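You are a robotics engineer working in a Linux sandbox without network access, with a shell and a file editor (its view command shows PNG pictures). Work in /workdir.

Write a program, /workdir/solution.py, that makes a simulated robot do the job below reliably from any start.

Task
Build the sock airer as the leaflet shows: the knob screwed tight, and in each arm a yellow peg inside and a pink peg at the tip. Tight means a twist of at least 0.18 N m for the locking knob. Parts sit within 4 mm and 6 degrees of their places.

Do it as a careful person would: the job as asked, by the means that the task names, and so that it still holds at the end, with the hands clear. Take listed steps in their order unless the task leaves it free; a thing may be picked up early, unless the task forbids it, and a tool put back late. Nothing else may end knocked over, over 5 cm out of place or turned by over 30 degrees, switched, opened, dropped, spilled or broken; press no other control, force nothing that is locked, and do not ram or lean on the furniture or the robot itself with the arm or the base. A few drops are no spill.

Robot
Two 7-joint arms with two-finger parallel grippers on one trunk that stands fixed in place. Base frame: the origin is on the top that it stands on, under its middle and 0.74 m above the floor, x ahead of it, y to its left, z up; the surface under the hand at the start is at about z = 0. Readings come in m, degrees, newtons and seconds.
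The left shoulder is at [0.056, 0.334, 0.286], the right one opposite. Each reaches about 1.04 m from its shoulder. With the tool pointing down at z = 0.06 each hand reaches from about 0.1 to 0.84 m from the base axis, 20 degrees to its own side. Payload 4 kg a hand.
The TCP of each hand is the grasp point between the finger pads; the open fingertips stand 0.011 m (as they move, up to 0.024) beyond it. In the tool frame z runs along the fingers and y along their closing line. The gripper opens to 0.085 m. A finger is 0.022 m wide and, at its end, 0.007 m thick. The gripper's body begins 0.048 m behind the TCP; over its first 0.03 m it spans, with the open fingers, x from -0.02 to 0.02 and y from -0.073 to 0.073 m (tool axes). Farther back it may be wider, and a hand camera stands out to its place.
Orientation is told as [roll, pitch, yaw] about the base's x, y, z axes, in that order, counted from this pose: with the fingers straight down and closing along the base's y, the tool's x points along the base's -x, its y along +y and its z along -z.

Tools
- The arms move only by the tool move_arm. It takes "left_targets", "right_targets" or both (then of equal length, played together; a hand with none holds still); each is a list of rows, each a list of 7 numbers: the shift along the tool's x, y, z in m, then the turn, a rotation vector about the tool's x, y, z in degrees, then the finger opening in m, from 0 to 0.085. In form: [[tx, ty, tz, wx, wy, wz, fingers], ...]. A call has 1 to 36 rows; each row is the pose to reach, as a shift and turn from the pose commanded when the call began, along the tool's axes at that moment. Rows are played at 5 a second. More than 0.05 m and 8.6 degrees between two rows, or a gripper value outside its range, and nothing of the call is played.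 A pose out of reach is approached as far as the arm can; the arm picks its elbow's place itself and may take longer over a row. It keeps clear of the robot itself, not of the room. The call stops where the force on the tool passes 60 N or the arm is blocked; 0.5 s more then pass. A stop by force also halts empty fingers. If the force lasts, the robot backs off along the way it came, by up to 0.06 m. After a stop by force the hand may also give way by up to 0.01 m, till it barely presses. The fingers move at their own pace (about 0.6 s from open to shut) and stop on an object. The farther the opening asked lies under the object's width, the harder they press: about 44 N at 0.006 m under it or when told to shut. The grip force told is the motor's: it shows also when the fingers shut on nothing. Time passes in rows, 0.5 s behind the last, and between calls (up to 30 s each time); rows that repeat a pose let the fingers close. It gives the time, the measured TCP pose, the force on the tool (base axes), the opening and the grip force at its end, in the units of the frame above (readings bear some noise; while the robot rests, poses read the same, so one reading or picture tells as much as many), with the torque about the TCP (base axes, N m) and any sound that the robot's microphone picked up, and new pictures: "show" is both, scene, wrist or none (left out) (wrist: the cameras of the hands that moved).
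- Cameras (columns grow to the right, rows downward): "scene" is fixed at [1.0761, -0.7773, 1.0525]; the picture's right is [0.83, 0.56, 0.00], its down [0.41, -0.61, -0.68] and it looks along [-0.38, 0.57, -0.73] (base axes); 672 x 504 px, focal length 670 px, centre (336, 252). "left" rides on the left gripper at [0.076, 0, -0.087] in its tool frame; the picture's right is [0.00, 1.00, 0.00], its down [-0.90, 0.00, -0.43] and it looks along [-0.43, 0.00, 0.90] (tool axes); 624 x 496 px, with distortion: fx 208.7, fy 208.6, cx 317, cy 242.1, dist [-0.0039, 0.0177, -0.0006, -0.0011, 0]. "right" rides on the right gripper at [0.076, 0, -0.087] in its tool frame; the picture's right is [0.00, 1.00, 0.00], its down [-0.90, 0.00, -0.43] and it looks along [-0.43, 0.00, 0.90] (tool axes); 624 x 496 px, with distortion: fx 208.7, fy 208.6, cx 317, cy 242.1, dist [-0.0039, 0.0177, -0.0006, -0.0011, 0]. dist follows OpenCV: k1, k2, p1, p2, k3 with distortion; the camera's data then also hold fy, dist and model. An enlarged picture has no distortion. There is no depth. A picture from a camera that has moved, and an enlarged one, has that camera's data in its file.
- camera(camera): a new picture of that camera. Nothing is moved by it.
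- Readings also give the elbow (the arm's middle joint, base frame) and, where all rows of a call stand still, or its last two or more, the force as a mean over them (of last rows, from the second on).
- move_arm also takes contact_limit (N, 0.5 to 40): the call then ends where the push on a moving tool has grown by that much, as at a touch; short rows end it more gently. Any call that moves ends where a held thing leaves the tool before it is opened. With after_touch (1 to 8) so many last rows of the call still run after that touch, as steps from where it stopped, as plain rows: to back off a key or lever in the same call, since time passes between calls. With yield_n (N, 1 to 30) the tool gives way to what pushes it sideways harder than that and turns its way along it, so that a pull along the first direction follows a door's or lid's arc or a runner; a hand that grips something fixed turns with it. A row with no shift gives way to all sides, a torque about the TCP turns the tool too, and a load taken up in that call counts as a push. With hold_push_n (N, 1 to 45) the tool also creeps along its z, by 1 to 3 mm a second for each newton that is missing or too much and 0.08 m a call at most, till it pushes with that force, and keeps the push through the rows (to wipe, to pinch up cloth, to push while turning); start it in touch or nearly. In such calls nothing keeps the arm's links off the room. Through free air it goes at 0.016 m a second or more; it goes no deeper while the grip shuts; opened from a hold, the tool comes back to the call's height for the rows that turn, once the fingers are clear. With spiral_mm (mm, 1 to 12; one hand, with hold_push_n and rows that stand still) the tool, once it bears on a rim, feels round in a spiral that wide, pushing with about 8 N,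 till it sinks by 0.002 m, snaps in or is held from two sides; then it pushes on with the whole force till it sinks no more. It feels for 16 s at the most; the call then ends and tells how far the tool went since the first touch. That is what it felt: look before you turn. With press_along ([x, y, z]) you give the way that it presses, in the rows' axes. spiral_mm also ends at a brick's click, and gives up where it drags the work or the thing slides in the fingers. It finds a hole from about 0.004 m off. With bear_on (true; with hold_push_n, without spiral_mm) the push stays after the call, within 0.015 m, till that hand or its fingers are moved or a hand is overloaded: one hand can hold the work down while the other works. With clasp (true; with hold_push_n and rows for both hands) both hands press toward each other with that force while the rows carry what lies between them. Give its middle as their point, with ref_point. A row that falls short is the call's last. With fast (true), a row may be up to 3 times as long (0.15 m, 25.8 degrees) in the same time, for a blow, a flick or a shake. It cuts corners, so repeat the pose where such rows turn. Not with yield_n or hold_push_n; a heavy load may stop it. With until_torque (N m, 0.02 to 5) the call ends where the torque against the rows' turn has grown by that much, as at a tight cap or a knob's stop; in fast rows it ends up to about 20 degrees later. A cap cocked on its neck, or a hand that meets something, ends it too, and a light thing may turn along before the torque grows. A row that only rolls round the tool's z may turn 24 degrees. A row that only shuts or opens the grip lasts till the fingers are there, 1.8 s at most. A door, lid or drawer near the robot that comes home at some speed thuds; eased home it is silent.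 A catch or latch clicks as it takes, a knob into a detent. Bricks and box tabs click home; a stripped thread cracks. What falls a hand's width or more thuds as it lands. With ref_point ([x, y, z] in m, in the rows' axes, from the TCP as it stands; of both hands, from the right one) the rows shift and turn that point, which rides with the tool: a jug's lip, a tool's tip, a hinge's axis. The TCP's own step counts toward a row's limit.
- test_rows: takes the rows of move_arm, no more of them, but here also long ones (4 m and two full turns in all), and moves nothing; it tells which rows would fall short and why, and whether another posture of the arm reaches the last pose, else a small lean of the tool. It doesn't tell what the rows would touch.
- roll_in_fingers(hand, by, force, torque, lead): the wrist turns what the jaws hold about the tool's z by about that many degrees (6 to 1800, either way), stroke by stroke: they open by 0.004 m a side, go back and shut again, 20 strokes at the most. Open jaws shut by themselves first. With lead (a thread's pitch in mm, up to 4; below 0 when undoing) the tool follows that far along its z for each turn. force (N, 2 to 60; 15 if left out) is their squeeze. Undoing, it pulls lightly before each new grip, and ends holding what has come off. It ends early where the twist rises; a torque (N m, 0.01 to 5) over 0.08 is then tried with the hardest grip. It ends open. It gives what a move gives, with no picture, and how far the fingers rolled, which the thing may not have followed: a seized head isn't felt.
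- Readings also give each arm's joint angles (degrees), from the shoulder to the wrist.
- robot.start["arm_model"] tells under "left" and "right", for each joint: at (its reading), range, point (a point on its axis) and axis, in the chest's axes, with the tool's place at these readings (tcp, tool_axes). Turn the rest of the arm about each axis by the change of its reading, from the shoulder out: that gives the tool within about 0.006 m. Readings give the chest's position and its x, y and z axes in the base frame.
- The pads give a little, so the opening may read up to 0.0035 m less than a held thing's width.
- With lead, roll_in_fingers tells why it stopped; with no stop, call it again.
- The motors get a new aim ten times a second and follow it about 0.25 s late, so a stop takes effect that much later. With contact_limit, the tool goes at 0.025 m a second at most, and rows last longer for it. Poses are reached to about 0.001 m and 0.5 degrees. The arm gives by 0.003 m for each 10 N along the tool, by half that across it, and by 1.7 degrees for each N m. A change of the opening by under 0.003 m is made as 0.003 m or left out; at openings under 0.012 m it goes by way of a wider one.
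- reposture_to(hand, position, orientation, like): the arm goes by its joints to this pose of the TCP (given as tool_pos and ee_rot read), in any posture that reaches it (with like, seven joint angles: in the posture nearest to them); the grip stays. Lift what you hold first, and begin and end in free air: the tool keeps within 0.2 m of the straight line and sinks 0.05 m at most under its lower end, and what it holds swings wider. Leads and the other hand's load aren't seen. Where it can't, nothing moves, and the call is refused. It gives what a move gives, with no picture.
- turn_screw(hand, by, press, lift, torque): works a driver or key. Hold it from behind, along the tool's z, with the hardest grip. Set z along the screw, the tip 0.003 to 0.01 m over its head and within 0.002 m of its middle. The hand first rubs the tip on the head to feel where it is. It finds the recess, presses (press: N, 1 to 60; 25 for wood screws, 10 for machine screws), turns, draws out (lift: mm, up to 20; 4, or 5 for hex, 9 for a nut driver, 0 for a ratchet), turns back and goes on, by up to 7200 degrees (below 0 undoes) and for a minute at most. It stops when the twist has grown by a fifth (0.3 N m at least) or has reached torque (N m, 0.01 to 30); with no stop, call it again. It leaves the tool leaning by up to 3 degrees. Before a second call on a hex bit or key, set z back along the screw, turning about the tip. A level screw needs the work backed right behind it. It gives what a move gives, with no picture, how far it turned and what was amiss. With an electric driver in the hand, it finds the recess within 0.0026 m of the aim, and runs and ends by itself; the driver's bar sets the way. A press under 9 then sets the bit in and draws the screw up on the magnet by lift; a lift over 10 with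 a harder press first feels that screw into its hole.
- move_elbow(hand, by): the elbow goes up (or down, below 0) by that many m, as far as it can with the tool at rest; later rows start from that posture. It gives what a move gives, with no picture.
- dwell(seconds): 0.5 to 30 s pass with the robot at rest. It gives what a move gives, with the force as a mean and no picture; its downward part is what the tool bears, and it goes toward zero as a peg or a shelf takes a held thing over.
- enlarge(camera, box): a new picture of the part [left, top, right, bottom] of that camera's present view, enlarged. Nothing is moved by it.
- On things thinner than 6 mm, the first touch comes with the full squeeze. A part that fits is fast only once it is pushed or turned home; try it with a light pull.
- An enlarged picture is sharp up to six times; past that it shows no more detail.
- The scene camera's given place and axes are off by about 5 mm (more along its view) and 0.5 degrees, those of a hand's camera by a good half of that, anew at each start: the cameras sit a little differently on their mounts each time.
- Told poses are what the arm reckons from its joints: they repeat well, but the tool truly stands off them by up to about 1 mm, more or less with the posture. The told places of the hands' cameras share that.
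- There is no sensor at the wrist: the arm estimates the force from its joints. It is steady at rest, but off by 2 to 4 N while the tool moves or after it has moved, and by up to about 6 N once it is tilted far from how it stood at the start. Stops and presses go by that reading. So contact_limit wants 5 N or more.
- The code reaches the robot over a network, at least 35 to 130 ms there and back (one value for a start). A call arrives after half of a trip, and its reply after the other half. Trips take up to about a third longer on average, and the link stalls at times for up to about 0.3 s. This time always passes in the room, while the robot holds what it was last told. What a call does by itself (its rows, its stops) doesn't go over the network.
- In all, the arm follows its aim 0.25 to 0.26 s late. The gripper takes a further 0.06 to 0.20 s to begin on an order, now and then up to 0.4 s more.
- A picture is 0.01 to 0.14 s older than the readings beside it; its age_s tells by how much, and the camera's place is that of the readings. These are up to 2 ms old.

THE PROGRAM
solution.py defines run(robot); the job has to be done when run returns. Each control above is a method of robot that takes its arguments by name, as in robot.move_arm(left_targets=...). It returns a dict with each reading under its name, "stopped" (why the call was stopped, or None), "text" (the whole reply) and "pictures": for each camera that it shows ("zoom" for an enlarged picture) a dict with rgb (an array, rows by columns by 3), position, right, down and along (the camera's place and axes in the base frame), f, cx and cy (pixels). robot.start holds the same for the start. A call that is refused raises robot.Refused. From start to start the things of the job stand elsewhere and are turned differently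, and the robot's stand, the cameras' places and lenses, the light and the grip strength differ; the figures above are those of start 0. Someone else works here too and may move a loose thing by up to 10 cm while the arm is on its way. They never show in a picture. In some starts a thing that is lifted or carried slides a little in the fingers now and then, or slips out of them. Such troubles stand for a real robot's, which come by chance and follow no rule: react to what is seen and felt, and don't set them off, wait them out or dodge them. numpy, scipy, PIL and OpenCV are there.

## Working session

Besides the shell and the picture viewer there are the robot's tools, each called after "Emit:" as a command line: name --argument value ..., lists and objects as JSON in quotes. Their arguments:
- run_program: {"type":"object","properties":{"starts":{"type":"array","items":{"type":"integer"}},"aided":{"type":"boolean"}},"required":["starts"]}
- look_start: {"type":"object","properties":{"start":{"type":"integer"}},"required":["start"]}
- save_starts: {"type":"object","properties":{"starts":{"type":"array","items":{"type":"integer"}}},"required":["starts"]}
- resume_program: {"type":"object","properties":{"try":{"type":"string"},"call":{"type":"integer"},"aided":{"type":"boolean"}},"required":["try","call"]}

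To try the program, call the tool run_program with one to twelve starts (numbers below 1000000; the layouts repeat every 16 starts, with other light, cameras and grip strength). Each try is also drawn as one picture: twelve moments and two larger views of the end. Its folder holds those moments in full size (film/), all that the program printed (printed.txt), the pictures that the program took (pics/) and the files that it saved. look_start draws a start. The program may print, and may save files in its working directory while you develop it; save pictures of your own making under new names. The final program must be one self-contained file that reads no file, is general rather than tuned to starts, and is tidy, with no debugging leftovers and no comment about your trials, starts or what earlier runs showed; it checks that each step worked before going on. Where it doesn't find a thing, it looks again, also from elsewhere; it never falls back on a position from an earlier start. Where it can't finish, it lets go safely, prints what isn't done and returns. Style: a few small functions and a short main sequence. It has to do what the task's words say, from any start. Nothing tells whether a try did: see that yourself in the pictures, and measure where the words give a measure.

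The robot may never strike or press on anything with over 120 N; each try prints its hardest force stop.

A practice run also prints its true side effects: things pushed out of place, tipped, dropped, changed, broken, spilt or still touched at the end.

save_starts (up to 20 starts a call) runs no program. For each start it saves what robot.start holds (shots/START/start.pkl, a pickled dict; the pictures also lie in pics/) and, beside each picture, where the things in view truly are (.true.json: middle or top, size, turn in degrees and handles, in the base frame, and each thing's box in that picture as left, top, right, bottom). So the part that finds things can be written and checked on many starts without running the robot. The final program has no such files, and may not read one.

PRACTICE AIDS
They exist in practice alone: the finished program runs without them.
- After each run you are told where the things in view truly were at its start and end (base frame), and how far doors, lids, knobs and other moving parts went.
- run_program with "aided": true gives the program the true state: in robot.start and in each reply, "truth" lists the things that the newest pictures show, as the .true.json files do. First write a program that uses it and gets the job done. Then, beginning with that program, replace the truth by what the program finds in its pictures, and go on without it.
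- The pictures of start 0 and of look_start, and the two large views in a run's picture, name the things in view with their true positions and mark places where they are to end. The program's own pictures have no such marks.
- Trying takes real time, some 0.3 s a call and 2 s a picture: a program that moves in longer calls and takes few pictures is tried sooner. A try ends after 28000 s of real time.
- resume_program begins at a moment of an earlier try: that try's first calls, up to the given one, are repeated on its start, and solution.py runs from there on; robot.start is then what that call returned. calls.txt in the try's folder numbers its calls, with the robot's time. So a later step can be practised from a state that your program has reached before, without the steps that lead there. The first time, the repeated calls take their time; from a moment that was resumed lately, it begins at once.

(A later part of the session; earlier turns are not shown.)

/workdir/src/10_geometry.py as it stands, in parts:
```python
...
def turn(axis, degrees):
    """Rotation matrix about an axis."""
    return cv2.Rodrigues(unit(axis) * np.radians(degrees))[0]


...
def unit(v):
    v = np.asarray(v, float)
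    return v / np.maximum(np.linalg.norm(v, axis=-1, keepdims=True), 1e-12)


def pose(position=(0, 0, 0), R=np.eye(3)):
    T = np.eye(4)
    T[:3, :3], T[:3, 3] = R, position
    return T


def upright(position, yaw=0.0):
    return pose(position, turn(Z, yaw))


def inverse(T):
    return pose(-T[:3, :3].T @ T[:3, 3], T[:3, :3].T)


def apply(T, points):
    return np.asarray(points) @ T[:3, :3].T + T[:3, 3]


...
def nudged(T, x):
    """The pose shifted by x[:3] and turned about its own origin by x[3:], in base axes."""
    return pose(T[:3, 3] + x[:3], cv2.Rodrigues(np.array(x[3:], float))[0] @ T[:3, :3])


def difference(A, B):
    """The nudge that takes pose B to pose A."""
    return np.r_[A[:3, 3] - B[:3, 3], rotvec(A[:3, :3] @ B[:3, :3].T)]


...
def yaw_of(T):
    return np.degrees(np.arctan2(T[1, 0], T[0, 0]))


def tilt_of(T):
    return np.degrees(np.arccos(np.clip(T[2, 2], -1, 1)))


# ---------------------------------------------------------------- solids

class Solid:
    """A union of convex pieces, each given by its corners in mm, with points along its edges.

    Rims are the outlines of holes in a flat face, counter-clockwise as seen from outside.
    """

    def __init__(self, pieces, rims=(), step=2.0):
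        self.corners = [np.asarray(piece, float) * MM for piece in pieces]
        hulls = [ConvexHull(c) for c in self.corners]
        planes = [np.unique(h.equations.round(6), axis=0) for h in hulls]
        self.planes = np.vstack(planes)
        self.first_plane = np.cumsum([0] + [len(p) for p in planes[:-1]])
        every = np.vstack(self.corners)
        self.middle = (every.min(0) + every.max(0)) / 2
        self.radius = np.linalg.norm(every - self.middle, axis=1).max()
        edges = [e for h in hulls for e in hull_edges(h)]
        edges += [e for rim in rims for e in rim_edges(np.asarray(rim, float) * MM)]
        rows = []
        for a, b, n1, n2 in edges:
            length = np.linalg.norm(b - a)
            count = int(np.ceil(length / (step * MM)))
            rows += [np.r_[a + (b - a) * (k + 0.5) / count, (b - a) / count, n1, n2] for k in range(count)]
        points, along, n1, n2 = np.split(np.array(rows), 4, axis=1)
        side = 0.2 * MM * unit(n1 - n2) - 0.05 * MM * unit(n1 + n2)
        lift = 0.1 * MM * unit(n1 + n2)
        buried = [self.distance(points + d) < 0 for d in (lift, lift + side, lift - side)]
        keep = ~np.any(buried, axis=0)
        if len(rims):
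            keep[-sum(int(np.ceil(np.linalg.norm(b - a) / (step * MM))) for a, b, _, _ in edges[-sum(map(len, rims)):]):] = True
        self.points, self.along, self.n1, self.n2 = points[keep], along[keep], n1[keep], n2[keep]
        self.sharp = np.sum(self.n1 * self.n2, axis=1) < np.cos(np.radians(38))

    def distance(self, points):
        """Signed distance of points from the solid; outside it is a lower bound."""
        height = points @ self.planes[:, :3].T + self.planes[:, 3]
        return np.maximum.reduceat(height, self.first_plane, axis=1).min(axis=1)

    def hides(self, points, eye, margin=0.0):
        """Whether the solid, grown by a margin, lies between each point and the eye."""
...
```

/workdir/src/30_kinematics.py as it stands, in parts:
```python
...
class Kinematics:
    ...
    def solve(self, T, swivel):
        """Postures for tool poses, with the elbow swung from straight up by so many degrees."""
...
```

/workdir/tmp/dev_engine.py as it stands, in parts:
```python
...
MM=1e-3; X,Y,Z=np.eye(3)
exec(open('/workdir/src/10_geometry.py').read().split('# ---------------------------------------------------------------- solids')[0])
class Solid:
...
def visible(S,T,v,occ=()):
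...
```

View /workdir/tmp/a.png

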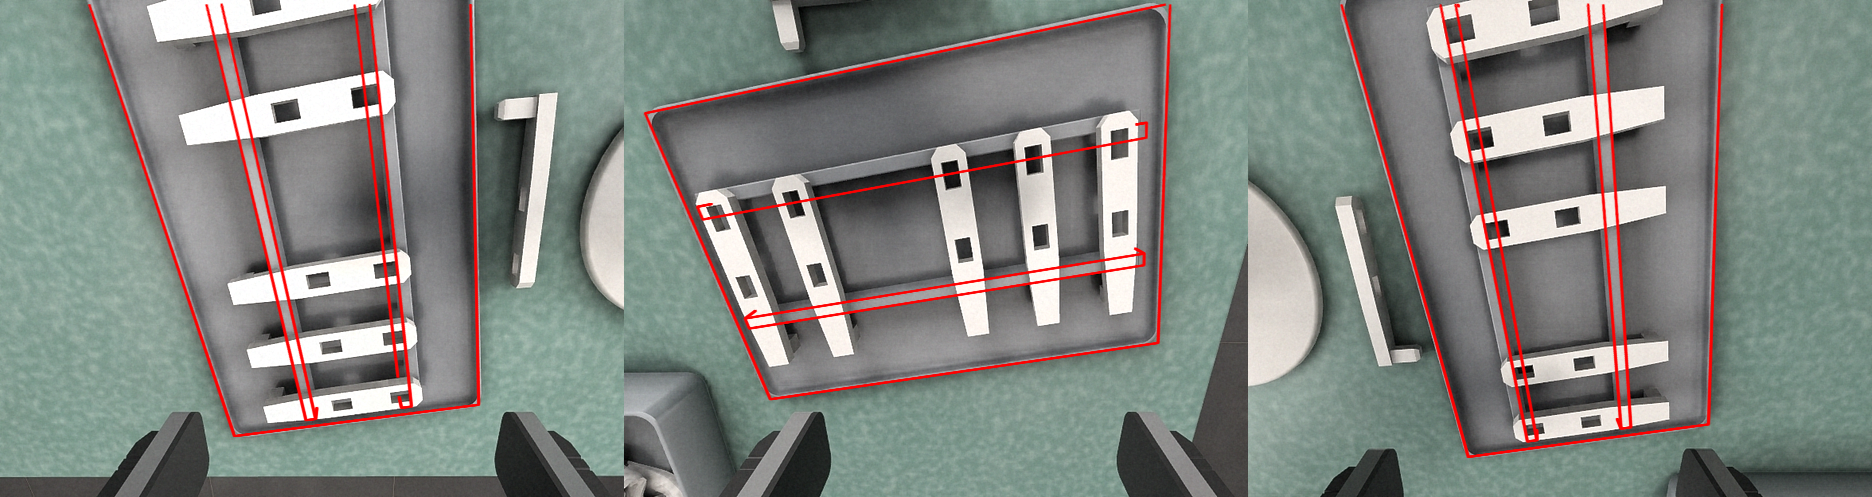

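```bash
cd /workdir; cat > src/00_head.py <<'E'
"""Builds the sock airer: hub, six arms, locking knob, six yellow and six pink pegs.

Every thing is a solid model that is fitted to the edges in the hand cameras' pictures. A part is
gripped where there is room, passed to the other hand if it lies the wrong way up, measured against
its seat in one picture, pushed home and looked at again. Poses are 4 x 4 matrices in the base frame,
in metres; the models' dimensions are in millimetres.
"""
from collections import namedtuple
from functools import cached_property, lru_cache

import cv2
import numpy as np
from scipy import ndimage
from scipy.spatial import ConvexHull
from scipy.spatial.transform import Rotation

MM = 0.001
X, Y, Z = np.eye(3)
DOWN = np.diag([-1.0, 1.0, -1.0])


E
python3 - <<'E'
s=open('/workdir/src/10_geometry.py').read().split('# ---------------------------------------------------------------- solids')[0]
s+='''# ---------------------------------------------------------------- solids

Edges = namedtuple("Edges", "points along n1 n2 sharp")


class Solid:
    """A union of convex pieces, each given by its corners in mm.

    Rims are the outlines of holes in flat faces, counter-clockwise as seen from outside.
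    """

    def __init__(self, pieces, rims=(), step=2.0):
        self.hulls = [ConvexHull(np.asarray(piece) * MM) for piece in pieces]
        self.rims, self.step = [np.asarray(rim) * MM for rim in rims], step * MM
        planes = [np.unique(hull.equations.round(6), axis=0) for hull in self.hulls]
        self.planes = np.vstack(planes)
        self.first_plane = np.cumsum([0] + [len(p) for p in planes[:-1]])
        self.corners = np.vstack([hull.points[hull.vertices] for hull in self.hulls])
        self.middle = (self.corners.min(axis=0) + self.corners.max(axis=0)) / 2
        self.radius = np.linalg.norm(self.corners - self.middle, axis=1).max()

    def distance(self, points):
        """Signed distance of points from the solid; outside it is a lower bound."""
        height = points @ self.planes[:, :3].T + self.planes[:, 3]
        return np.maximum.reduceat(height, self.first_plane, axis=1).min(axis=1)

    def hides(self, points, eye, margin=0.0):
        """Whether the solid, grown by a margin, lies between each point and the eye."""
        height = points @ self.planes[:, :3].T + self.planes[:, 3] - margin
        slope = (eye - points) @ self.planes[:, :3].T
        slope[np.abs(slope) < 1e-12] = 1e-12
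        crossing = -height / slope
        enter = np.maximum.reduceat(np.where(slope < 0, crossing, 0.0), self.first_plane, axis=1)
        leave = np.minimum.reduceat(np.where(slope > 0, crossing, 1.0), self.first_plane, axis=1)
        return np.any(np.minimum(leave, 1.0) > np.maximum(enter, 0.0), axis=1)

    def _sample(self, lines):
        rows = []
        for a, b, n1, n2 in lines:
            count = int(np.ceil(np.linalg.norm(b - a) / self.step))
            rows += [np.r_[a + (b - a) * (k + 0.5) / count, (b - a) / count, n1, n2] for k in range(count)]
        return np.array(rows).reshape(-1, 4, 3)

    @cached_property
    def edges(self):
        """Points along the outer edges, each with its stretch of edge and the two faces' normals."""
        lines = []
        for hull in self.hulls:
            normals = hull.equations[:, :3]
            for i, k in np.ndindex(hull.neighbors.shape):
                j = hull.neighbors[i, k]
                if i < j and normals[i] @ normals[j] < 0.99999:
                    lines.append((*hull.points[np.delete(hull.simplices[i], k)], normals[i], normals[j]))
        rows = self._sample(lines)
        points, _, n1, n2 = rows.transpose(1, 0, 2)
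        free = np.minimum(self.distance(points + MM * (0.2 * n1 - 0.05 * n2)),
                          self.distance(points + MM * (0.2 * n2 - 0.05 * n1))) > 0
        sharp = np.sum(n1 * n2, axis=1)[free] < np.cos(np.radians(38))
        rims = self._sample((a, b, *[unit(np.cross(rim[1] - rim[0], rim[2] - rim[1]))] * 2)
                            for rim in self.rims for a, b in zip(rim, np.roll(rim, -1, axis=0)))
        return Edges(*np.vstack([rows[free], rims]).transpose(1, 0, 2), np.r_[sharp, np.ones(len(rims), bool)])

    @cached_property
    def skin(self):
        """Corners and edge points, thinned out: they stand for the solid in tests for room."""
        points = np.vstack([self.corners, self.edges.points])
        return points[np.sort(np.unique(np.round(points / self.step), axis=0, return_index=True)[1])]


def rect(x0, x1, half_y, z):
    return np.array([[x0, -half_y, z], [x1, -half_y, z], [x1, half_y, z], [x0, half_y, z]], float)


def box(x0, x1, y0, y1, z0, z1):
    return np.array([[x, y, z] for x in (x0, x1) for y in (y0, y1) for z in (z0, z1)], float)


def loft(*sections):
    """Corners of a stack of rectangles (x0, x1, half_y, z)."""
    return np.vstack([rect(*section) for section in sections])


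def lathe(*profile, sides=24):
    """Corners of a stack of regular polygons (radius, z); a hexagon's radius goes to its flats."""
    angle = (np.arange(sides) + 0.5) * 2 * np.pi / sides
    scale = 1 / np.cos(np.pi / 6) if sides == 6 else 1.0
    return np.vstack([np.c_[scale * r * np.cos(angle), scale * r * np.sin(angle), np.full(sides, z)]
                      for r, z in profile])


def rounded(corners, radius):
    """Corners of a box with rounded edges."""
    octant = [[np.cos(a) * np.cos(e), np.sin(a) * np.cos(e), np.sin(e)]
              for e in np.radians([0, 30, 60]) for a in np.radians([0, 30, 60, 90])] + [Z]
    outward = np.sign(corners - corners.mean(axis=0))
    return np.vstack([c + radius * s * (np.array(octant) - 1) for c, s in zip(corners, outward)])


def sixfold(corners):
    return [corners @ turn(Z, 60 * k).T for k in range(6)]


def tray(half_x, half_y):
    """Floor and four walls."""
    return [box(-half_x + 3, half_x - 3, -half_y + 3, half_y - 3, 0, 4)] + [
        piece * flip for flip in (1, [-1, -1, 1])
        for piece in (box(half_x - 5, half_x, -half_y, half_y, 3, 14), box(-half_x, half_x, half_y - 5, half_y, 3, 14))]


'''
open('/workdir/src/10_geometry.py','w').write(s)
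E
cat > src/15_models.py <<'E'
# ---------------------------------------------------------------- the things

COLLAR_TOP, STUD_TOP, HUB_HEIGHT, BAR_HEIGHT, SOCKET_RADIUS = 104.6, 154.4, 26.0, 10.0, 22.75
INNER_HOLE, OUTER_HOLE = 49.9, 91.8
SLOTS = [(x, y) for x in (-5, 40, 85) for y in (-66, -22, 22, 66)]
HOLDER_TOP = 38.0

STAND = Solid([lathe((78, 0), (79.4, 0.8), (80, 2.4), (80, 8.4), (79.4, 9.8), (78, 10.4), (9, 16.4), sides=48),
               lathe((9, 12), (9, 102)), lathe((15, 100.6), (15, COLLAR_TOP)),
               lathe((7.5, 103), (7.5, 127.8), (5.5, 130.4), sides=6), lathe((4, 129), (4, 152.4), (3, STUD_TOP))])
HUB = Solid([lathe((15.25, 0), (15.25, HUB_HEIGHT), sides=6)] + sixfold(box(12, 30.75, -8, 8, 0, HUB_HEIGHT)),
            [lathe((7.8, HUB_HEIGHT), sides=6), lathe((7.8, 0), sides=6)[::-1]]
            + sixfold(rect(SOCKET_RADIUS - 6.5, SOCKET_RADIUS + 6.5, 6.5, HUB_HEIGHT)))
ARM = Solid([[[x, side * y, z] for x, y in ((-6, 7), (36, 9.5), (101.8, 9.5), (106.8, 5))
              for side in (-1, 1) for z in (0, BAR_HEIGHT)],
             loft((-5, 5, 5, 1), (-5, 5, 5, -18), (-3.55, 3.55, 3.55, -21))],
            [rect(x - 7.1, x + 7.1, 4.6, z)[::way] for x in (INNER_HOLE, OUTER_HOLE)
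             for z, way in ((BAR_HEIGHT, 1), (0, -1))])
KNOB = Solid([lathe((27, 0), (27, 4), sides=48), lathe((16.5, 1), (16.5, 22), (12, 26), sides=32)])
PEG = Solid([rounded(box(-10.5, 10.5, -6, 6, 0, 15), 2),
             loft((-6.5, 6.5, 4, 1), (-6.5, 6.5, 4, -24), (-3.55, 3.55, 2.75, -33))], step=1.5)
PEG_TRAY = Solid(tray(139.5, 114.5) + [box(-26.3, 106.3, -90, 90, 3, HOLDER_TOP)],
                 [rect(x - 4.6, x + 4.6, 7.1, HOLDER_TOP) + [0, y, 0] for x, y in SLOTS], step=6)
ARM_TRAY = Solid(tray(150, 100) + [box(-134, 134, y - 4, y + 4, 3, 28) for y in (-29, 50)], step=6)
LEAFLET = Solid([loft((-195, 2, 210, 0), (-160, -150, 210, 265))], step=10)


def fingertip(opening):
    """How far the fingertips stand beyond the TCP, in mm, at an opening in mm."""
    return 24 - 57.15 + np.sqrt(57.15 ** 2 - (opening / 2 - 5.85) ** 2)


@lru_cache(maxsize=None)
def gripper(opening):
    """The hand in its tool frame at an opening in whole mm: fingers, palm, cameras and wrist."""
    tip, y = fingertip(opening), opening / 2
    finger = [box(-11, 11, y, y + 6.5, tip - 37.5, tip), box(-7.5, 7.5, y + 6, y + 13.5, tip - 38, tip - 5),
              np.vstack([box(-14, 14, y, y + 16, tip - 38, tip - 36), box(-14, 14, y, y + 31, tip - 52, tip - 46)]),
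              np.vstack([box(-14, 14, y + 18, y + 31, tip - 52, tip - 48), box(-14, 14, 45, 68, -95, -70)]),
              np.vstack([box(-18, 18, y, y + 14, tip - 48, tip - 44), box(-20, 20, 6, 20, -88, -70)])]
    body = [loft((-18, 18, 18, -49), (-20, 20, 42, -80), (-20, 20, 42, -100)),
            lathe((34, -98), (40, -108), (40, -290), sides=10), box(-53, -28, -15, 15, -120, -83),
            box(36, 82, -46, 46, -160, -136), loft((72, 97, 13, -104), (36, 75, 13, -128), (84, 88, 13, -92))]
    return Solid(finger + [piece * [1, -1, 1] for piece in finger] + body, step=5)


class Body:
    """A thing in the room: its solid, its pose and, where it has a telling one, its colour."""

    def __init__(self, solid, T, colour=None):
        self.solid, self.T, self.colour = solid, T, colour

    @property
    def middle(self):
        return apply(self.T, self.solid.middle)

    def distance(self, points):
        return self.solid.distance(apply(inverse(self.T), points))

    def at(self, T):
        return Body(self.solid, T, self.colour)


E
cat > src/20_vision.py <<'E'
# ---------------------------------------------------------------- pictures and model fitting

def ramp(value, low, high):
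    return np.clip((value - low) / (high - low), 0, 1)


class View:
    """A picture without distortion, its camera's pose, and the hands that stood in the way."""

    def __init__(self, picture, mount=np.eye(4), hands=()):
        axes = Rotation.from_matrix(np.c_[picture["right"], picture["down"], picture["along"]]).as_matrix()
        self.told = pose(picture["position"], axes)
        self.T, self.hands = self.told @ mount, list(hands)
        self.f, self.centre = picture["f"], np.array([picture["cx"], picture["cy"]]) - 0.5
        self.image = cv2.GaussianBlur(picture["rgb"].astype(np.float32), (0, 0), 0.8)
        self.size = np.array(self.image.shape[1::-1])
        self.tints = {}

    @property
    def eye(self):
        return self.T[:3, 3]

    def project(self, points):
        p = apply(inverse(self.T), points)
        return self.f * p[..., :2] / np.maximum(p[..., 2:], 1e-3) + self.centre

    def shows(self, uv, border=4):
        return np.all((uv > border) & (uv < self.size - 1 - border), axis=-1)

    def pixels_per_mm(self, point):
        return self.f * MM / np.linalg.norm(point - self.eye)

    def tint(self, colour):
        """For each pixel, from 0 to 1, how surely it has that colour."""
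        if colour not in self.tints:
            r, g, b = np.moveaxis(self.image / (self.image.max(axis=2, keepdims=True) + 12), 2, 0)
            self.tints[colour] = {
                "yellow": lambda: ramp(np.minimum(r + 0.05, g + 0.1) - b, 0.36, 0.5),
                "pink": lambda: ramp(np.minimum(r - g, 2 * (b - g) + 0.1), 0.08, 0.18),
                "blue": lambda: ramp(b - np.maximum(r, g), 0.1, 0.22),
            }[colour]().astype(np.float32)
        return self.tints[colour]


def sample(image, uv):
    uv = uv.astype(np.float32)
    return cv2.remap(image, uv[..., 0], uv[..., 1], cv2.INTER_LINEAR, borderMode=cv2.BORDER_REPLICATE)


def hidden(points, eye, bodies, margin=0.5 * MM):
    """Whether any of the bodies lies between each point and the eye."""
    result = np.zeros(len(points), bool)
    rays = points - eye
    for body in bodies:
        along = np.clip((rays @ (body.middle - eye)) / np.sum(rays * rays, axis=1), 0, 1)
        near = np.linalg.norm(eye + along[:, None] * rays - body.middle, axis=1) < body.solid.radius + margin
        near &= ~result
        if near.any():
            local = inverse(body.T)
            result[near] = body.solid.hides(apply(local, points[near]), apply(local, eye), margin)
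    return result


def visible_edges(body, view, others):
    """The body's edge points that the view should show, and which of them are on an outline."""
    edges, eye = body.solid.edges, apply(inverse(body.T), view.eye)
    sight = unit(eye - edges.points)
    face1, face2 = np.sum(sight * edges.n1, axis=1), np.sum(sight * edges.n2, axis=1)
    outline = face1 * face2 < 0
    i = np.flatnonzero(outline | (edges.sharp & (np.minimum(face1, face2) > 0.08)))
    i = i[view.shows(view.project(apply(body.T, edges.points[i])))]
    i = i[~body.solid.hides(edges.points[i], eye, -0.03 * MM)]
    i = i[~hidden(apply(body.T, edges.points[i]), view.eye, [*others, *view.hands])]
    return i, outline[i]


Match = namedtuple("Match", "slope offset weight found length")


def match_edges(body, view, visible, sigma):
    """Looks across each visible edge point for the picture's edge, some sigma pixels to either side.

    Gives the pixels that the point moves for a nudge of the body, the pixels that it should move,
    a weight, how well an edge was found there (0 to 1) and the pixels of edge that it stands for.
    """
    (i, outline), edges, R = visible, body.solid.edges, body.T[:3, :3]
    points = apply(body.T, edges.points[i])
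    uv = view.project(points)
    tangent = view.project(points + edges.along[i] @ R.T) - uv
    length, tangent = np.linalg.norm(tangent, axis=1), unit(tangent)
    normal = tangent[:, ::-1] * [-1, 1]
    local = apply(inverse(view.T), points)
    slope = np.c_[normal, -np.sum(normal * local[:, :2], axis=1) / local[:, 2]] @ view.T[:3, :3].T
    slope *= view.f / local[:, 2:]
    outward = np.where(np.sum(slope * ((edges.n1 + edges.n2)[i] @ R.T), axis=1) < 0, -1, 1)[:, None]
    normal, slope = normal * outward, slope * outward

    steps = np.arange(-int(2.5 * sigma + 4), int(2.5 * sigma + 4) + 1)
    line = uv[:, None] + steps[:, None] * normal[:, None]
    profile = sum(sample(view.image, line + k * tangent[:, None]) for k in (-1.5, 0, 1.5)) / 3
    gradient = np.linalg.norm(profile[:, 2:] - profile[:, :-2], axis=2) / 2
    before, here, after = gradient[:, :-2], gradient[:, 1:-1], gradient[:, 2:]
    peak = (here >= before) & (here > after)
    offset = steps[2:-2] + peak * 0.5 * (before - after) / np.minimum(before - 2 * here + after, -1e-6)
    contrast = (here / (profile[:, 2:-2].mean(axis=2) + 40)) ** 2
    found = peak * contrast / (contrast + 0.025 ** 2)
    if body.colour:
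        tint = sample(view.tint(body.colour), line)
        inner, outer = tint[:, :-4], tint[:, 4:]
        found = found * np.where(outline[:, None], (0.1 + 0.9 * inner) * (1 - 0.4 * outer),
                                 0.1 + 0.9 * np.maximum(inner, outer))
    found = found * np.exp(-0.5 * (offset / sigma) ** 2)
    best = np.arange(len(i)), found.argmax(axis=1)
    length = np.minimum(length, 20) * np.where(outline, 1.0, 0.6)
    return Match(np.c_[slope, np.cross(points - body.T[:3, 3], slope)], offset[best],
                 found[best] * length / (8 * sigma ** 2), found[best], length)


def robust_step(slope, offset, weight, sigma, stiffness, pull):
    """The nudge that best explains the edge offsets, against a spring that pulls to the prior pose."""
    x = np.zeros(slope.shape[1])
    for k in range(3):
        w = weight / (1 + ((offset - slope @ x) / (sigma * (1.5, 0.8, 0.5)[k])) ** 2)
        x = np.linalg.solve(slope.T @ (slope * w[:, None]) + stiffness, slope.T @ (w * offset) + stiffness @ pull)
    return x


def spring(mm, degrees, axes=np.eye(3)):
    """Stiffness of a prior on a pose, from its spread along and about the given axes."""
    spread = np.r_[np.broadcast_to(mm, 3) * MM, np.radians(np.broadcast_to(degrees, 3))]
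    both = np.kron(np.eye(2), axes)
    return both @ np.diag(spread ** -2.0) @ both.T


def search_widths(first, last):
    count = int(np.ceil(np.log(first / last) / np.log(1.6)))
    return [first, *np.geomspace(first, last, count + 1), last]


Fit = namedtuple("Fit", "T score seen")


def fit(body, views, others=(), stiffness=spring(5, 10), search=2.0):
    """Fits the body's pose to the edges in the views, looking up to about twice search (mm) away.

    Gives the pose, the share of its visible edges that were found and the mm of edge that were in view.
    """
    moved, finest = body.at(body.T), 0.15 if len(views) == 1 else 0.3
    for k, width in enumerate(search_widths(search, finest)):
        if k % 2 == 0:
            shown = [(view, visible_edges(moved, view, others)) for view in views]
            shown = [(view, visible) for view, visible in shown if len(visible[0])]
        if not shown:
            return Fit(body.T, 0.0, 0.0)
        scales = [view.pixels_per_mm(moved.middle) for view, _ in shown]
        sigmas = [max(width * scale, 1.2) for scale in scales]
        matches = [match_edges(moved, view, visible, sigma) for (view, visible), sigma in zip(shown, sigmas)]
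        slope, offset, weight, found, length = (np.concatenate(column) for column in zip(*matches))
        counts = [len(m.offset) for m in matches]
        moved.T = nudged(moved.T, robust_step(slope, offset, weight, np.repeat(sigmas, counts), stiffness,
                                              difference(body.T, moved.T)))
    return Fit(moved.T, found @ length / length.sum(), np.sum(length / np.repeat(scales, counts)))


def best_fit(body, starts, views, others, stiffness, search, enough=1.0):
    """The best of the fits from several starting poses; it stops at one that is good enough."""
    best = Fit(body.T, 0.0, 0.0)
    for T in starts:
        best = max(best, fit(body.at(T), views, others, stiffness, search), key=lambda f: f.score)
        if best.score >= enough:
            break
    return best


def calibrate(body, views, stiffness):
    """How a hand camera truly sits against its told place, from its views of one body at rest."""
    mount, moved = np.eye(4), body.at(body.T)
    both = np.block([[stiffness, np.zeros((6, 6))], [np.zeros((6, 6)), spring(3, 0.3)]])
    for width in search_widths(3.0, 0.25):
        columns = []
        for view in views:
            view.T = view.told @ mount
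            sigma = max(width * view.pixels_per_mm(moved.middle), 1.2)
            m = match_edges(moved, view, visible_edges(moved, view, ()), sigma)
            R, lever = view.told[:3, :3], np.cross(np.eye(3), view.eye - moved.T[:3, 3])
            carried = np.block([[R, lever @ R], [np.zeros((3, 3)), R]])
            columns.append((np.c_[m.slope, -m.slope @ carried], m.offset, m.weight, np.full(len(m.offset), sigma)))
        x = robust_step(*map(np.concatenate, zip(*columns)), both,
                        np.r_[difference(body.T, moved.T), difference(np.eye(4), mount)])
        moved.T, mount = nudged(moved.T, x[:6]), nudged(mount, x[6:])
    for view in views:
        view.T = view.told @ mount
    return mount, moved.T


E
cat > dev.py <<'E'
# development helpers: load the sources, draw overlays
import glob,pickle,json,time,sys
for f in sorted(glob.glob('/workdir/src/*.py')): exec(compile(open(f).read(),f,'exec'))
np.set_printoptions(precision=2,suppress=True,linewidth=170)
def draw(view,bodies,others=(),sc=1,text=''):
    im=cv2.resize(view.image[:,:,::-1].clip(0,255).astype(np.uint8),None,fx=sc,fy=sc,interpolation=cv2.INTER_CUBIC)
    for b in bodies:
        i,o=visible_edges(b,view,[x for x in others if x is not b]);e=b.solid.edges
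        p=view.project(apply(b.T,e.points[i]-e.along[i]*.3));q=view.project(apply(b.T,e.points[i]+e.along[i]*.3))
        col={'pink':(255,0,0),'yellow':(0,0,0),'blue':(0,255,255)}.get(b.colour,(0,0,255))
        for a,c in zip(p,q): cv2.line(im,tuple(((a+.5)*sc*16-8).astype(int)),tuple(((c+.5)*sc*16-8).astype(int)),col,1,cv2.LINE_AA,4)
    cv2.putText(im,text,(4,14),0,0.5,(0,0,255),1)
    return im
def sheet(ims,out='tmp/a.png',cols=3,sc=1):
    H=max(i.shape[0] for i in ims);W=max(i.shape[1] for i in ims);M=np.zeros((-(-len(ims)//cols)*H,cols*W,3),np.uint8)
    for k,i in enumerate(ims): M[k//cols*H:k//cols*H+i.shape[0],k%cols*W:k%cols*W+i.shape[1]]=i
    cv2.imwrite(out,M if sc==1 else cv2.resize(M,None,fx=sc,fy=sc,interpolation=cv2.INTER_AREA))
def show6(x): return np.round(x*[1e3,1e3,1e3,57.3,57.3,57.3],2)
E
cat > tmp/t1.py <<'E'
exec(open('dev.py').read())
L={e['tag']:e for e in pickle.load(open('runs/003_start12/log.pkl','rb'))}
L.update({e['tag']:e for e in pickle.load(open('runs/004_start12/log.pkl','rb'))})
V=[View(L[t]['pic']) for t in('stand0','stand-120','stand-240')]
t=time.time();m,T=calibrate(Body(STAND,upright([.503,-.124,0],140)),V,spring((10,10,.5),(.1,.1,10)));print(show6(difference(m,np.eye(4))),T[:3,3]*1e3,yaw_of(T),time.time()-t)
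for y in range(107,168,10):
    t=time.time();f=fit(Body(STAND,upright(T[:3,3],y)),V,(),spring((1,1,.5),(.1,.1,10)),1.);print(y,round(yaw_of(f.T),2),round(f.score,3),round(f.seen),round(time.time()-t,2))
E=pickle.load(open('tmp/E12.pkl','rb'))
V=[View(L[t]['pic'],E['right']) for t in('atray0','atray-90','atray-180')]
f=fit(Body(ARM_TRAY,upright([.523,-.378,0],9)),V,(),spring((10,10,.5),(.1,.1,10)),3.);print(f.T[:3,3],f.score)
ims=[draw(v,[Body(ARM_TRAY,f.T)]) for v in V]
for t,b in(('peg0',Body(PEG,upright([.607,.372,.033],-70),'pink')),('peg60',Body(PEG,upright([.556,.369,.033],-77),'yellow')),('hub60',Body(HUB,upright([.452,.119,.004],-126),'blue'))):
    v=View(L[t]['pic'],E['left']);t=time.time();f=fit(b,[v],(),spring(3,5),2.);print(f.T[:3,3]*1e3,yaw_of(f.T),tilt_of(f.T),f.score,f.seen,time.time()-t);ims.append(draw(v,[b.at(f.T)]))
sheet(ims)
E
python3 tmp/t1.py
```

```text
[-2.15  0.64  1.91 -0.18 -0.3  -0.3 ] [ 506.15 -126.      0.05] 137.28142204698779 0.19804644584655762
107 104.95 0.641 1315 0.04
117 118.24 0.655 1306 0.04
127 135.96 0.733 1315 0.04
137 136.82 0.735 1317 0.04
147 140.46 0.704 1297 0.04
157 156.41 0.663 1298 0.04
167 164.94 0.642 1315 0.04
[ 0.52 -0.38 -0.  ] 0.5774877225521634
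[607.36 371.06  33.5 ] -69.71530592130738 0.06248849810717856 0.8320344530773748 105.15032153438486 0.030973434448242188
[556.22 368.72  33.47] -77.17664407473812 0.12920919782299659 0.7569018030357314 116.71314626871762 0.021836519241333008
[452.15 117.86   4.68] -126.27329807149917 0.03253019842136319 0.7442527712801486 592.5399796684972 0.048235416412353516
```

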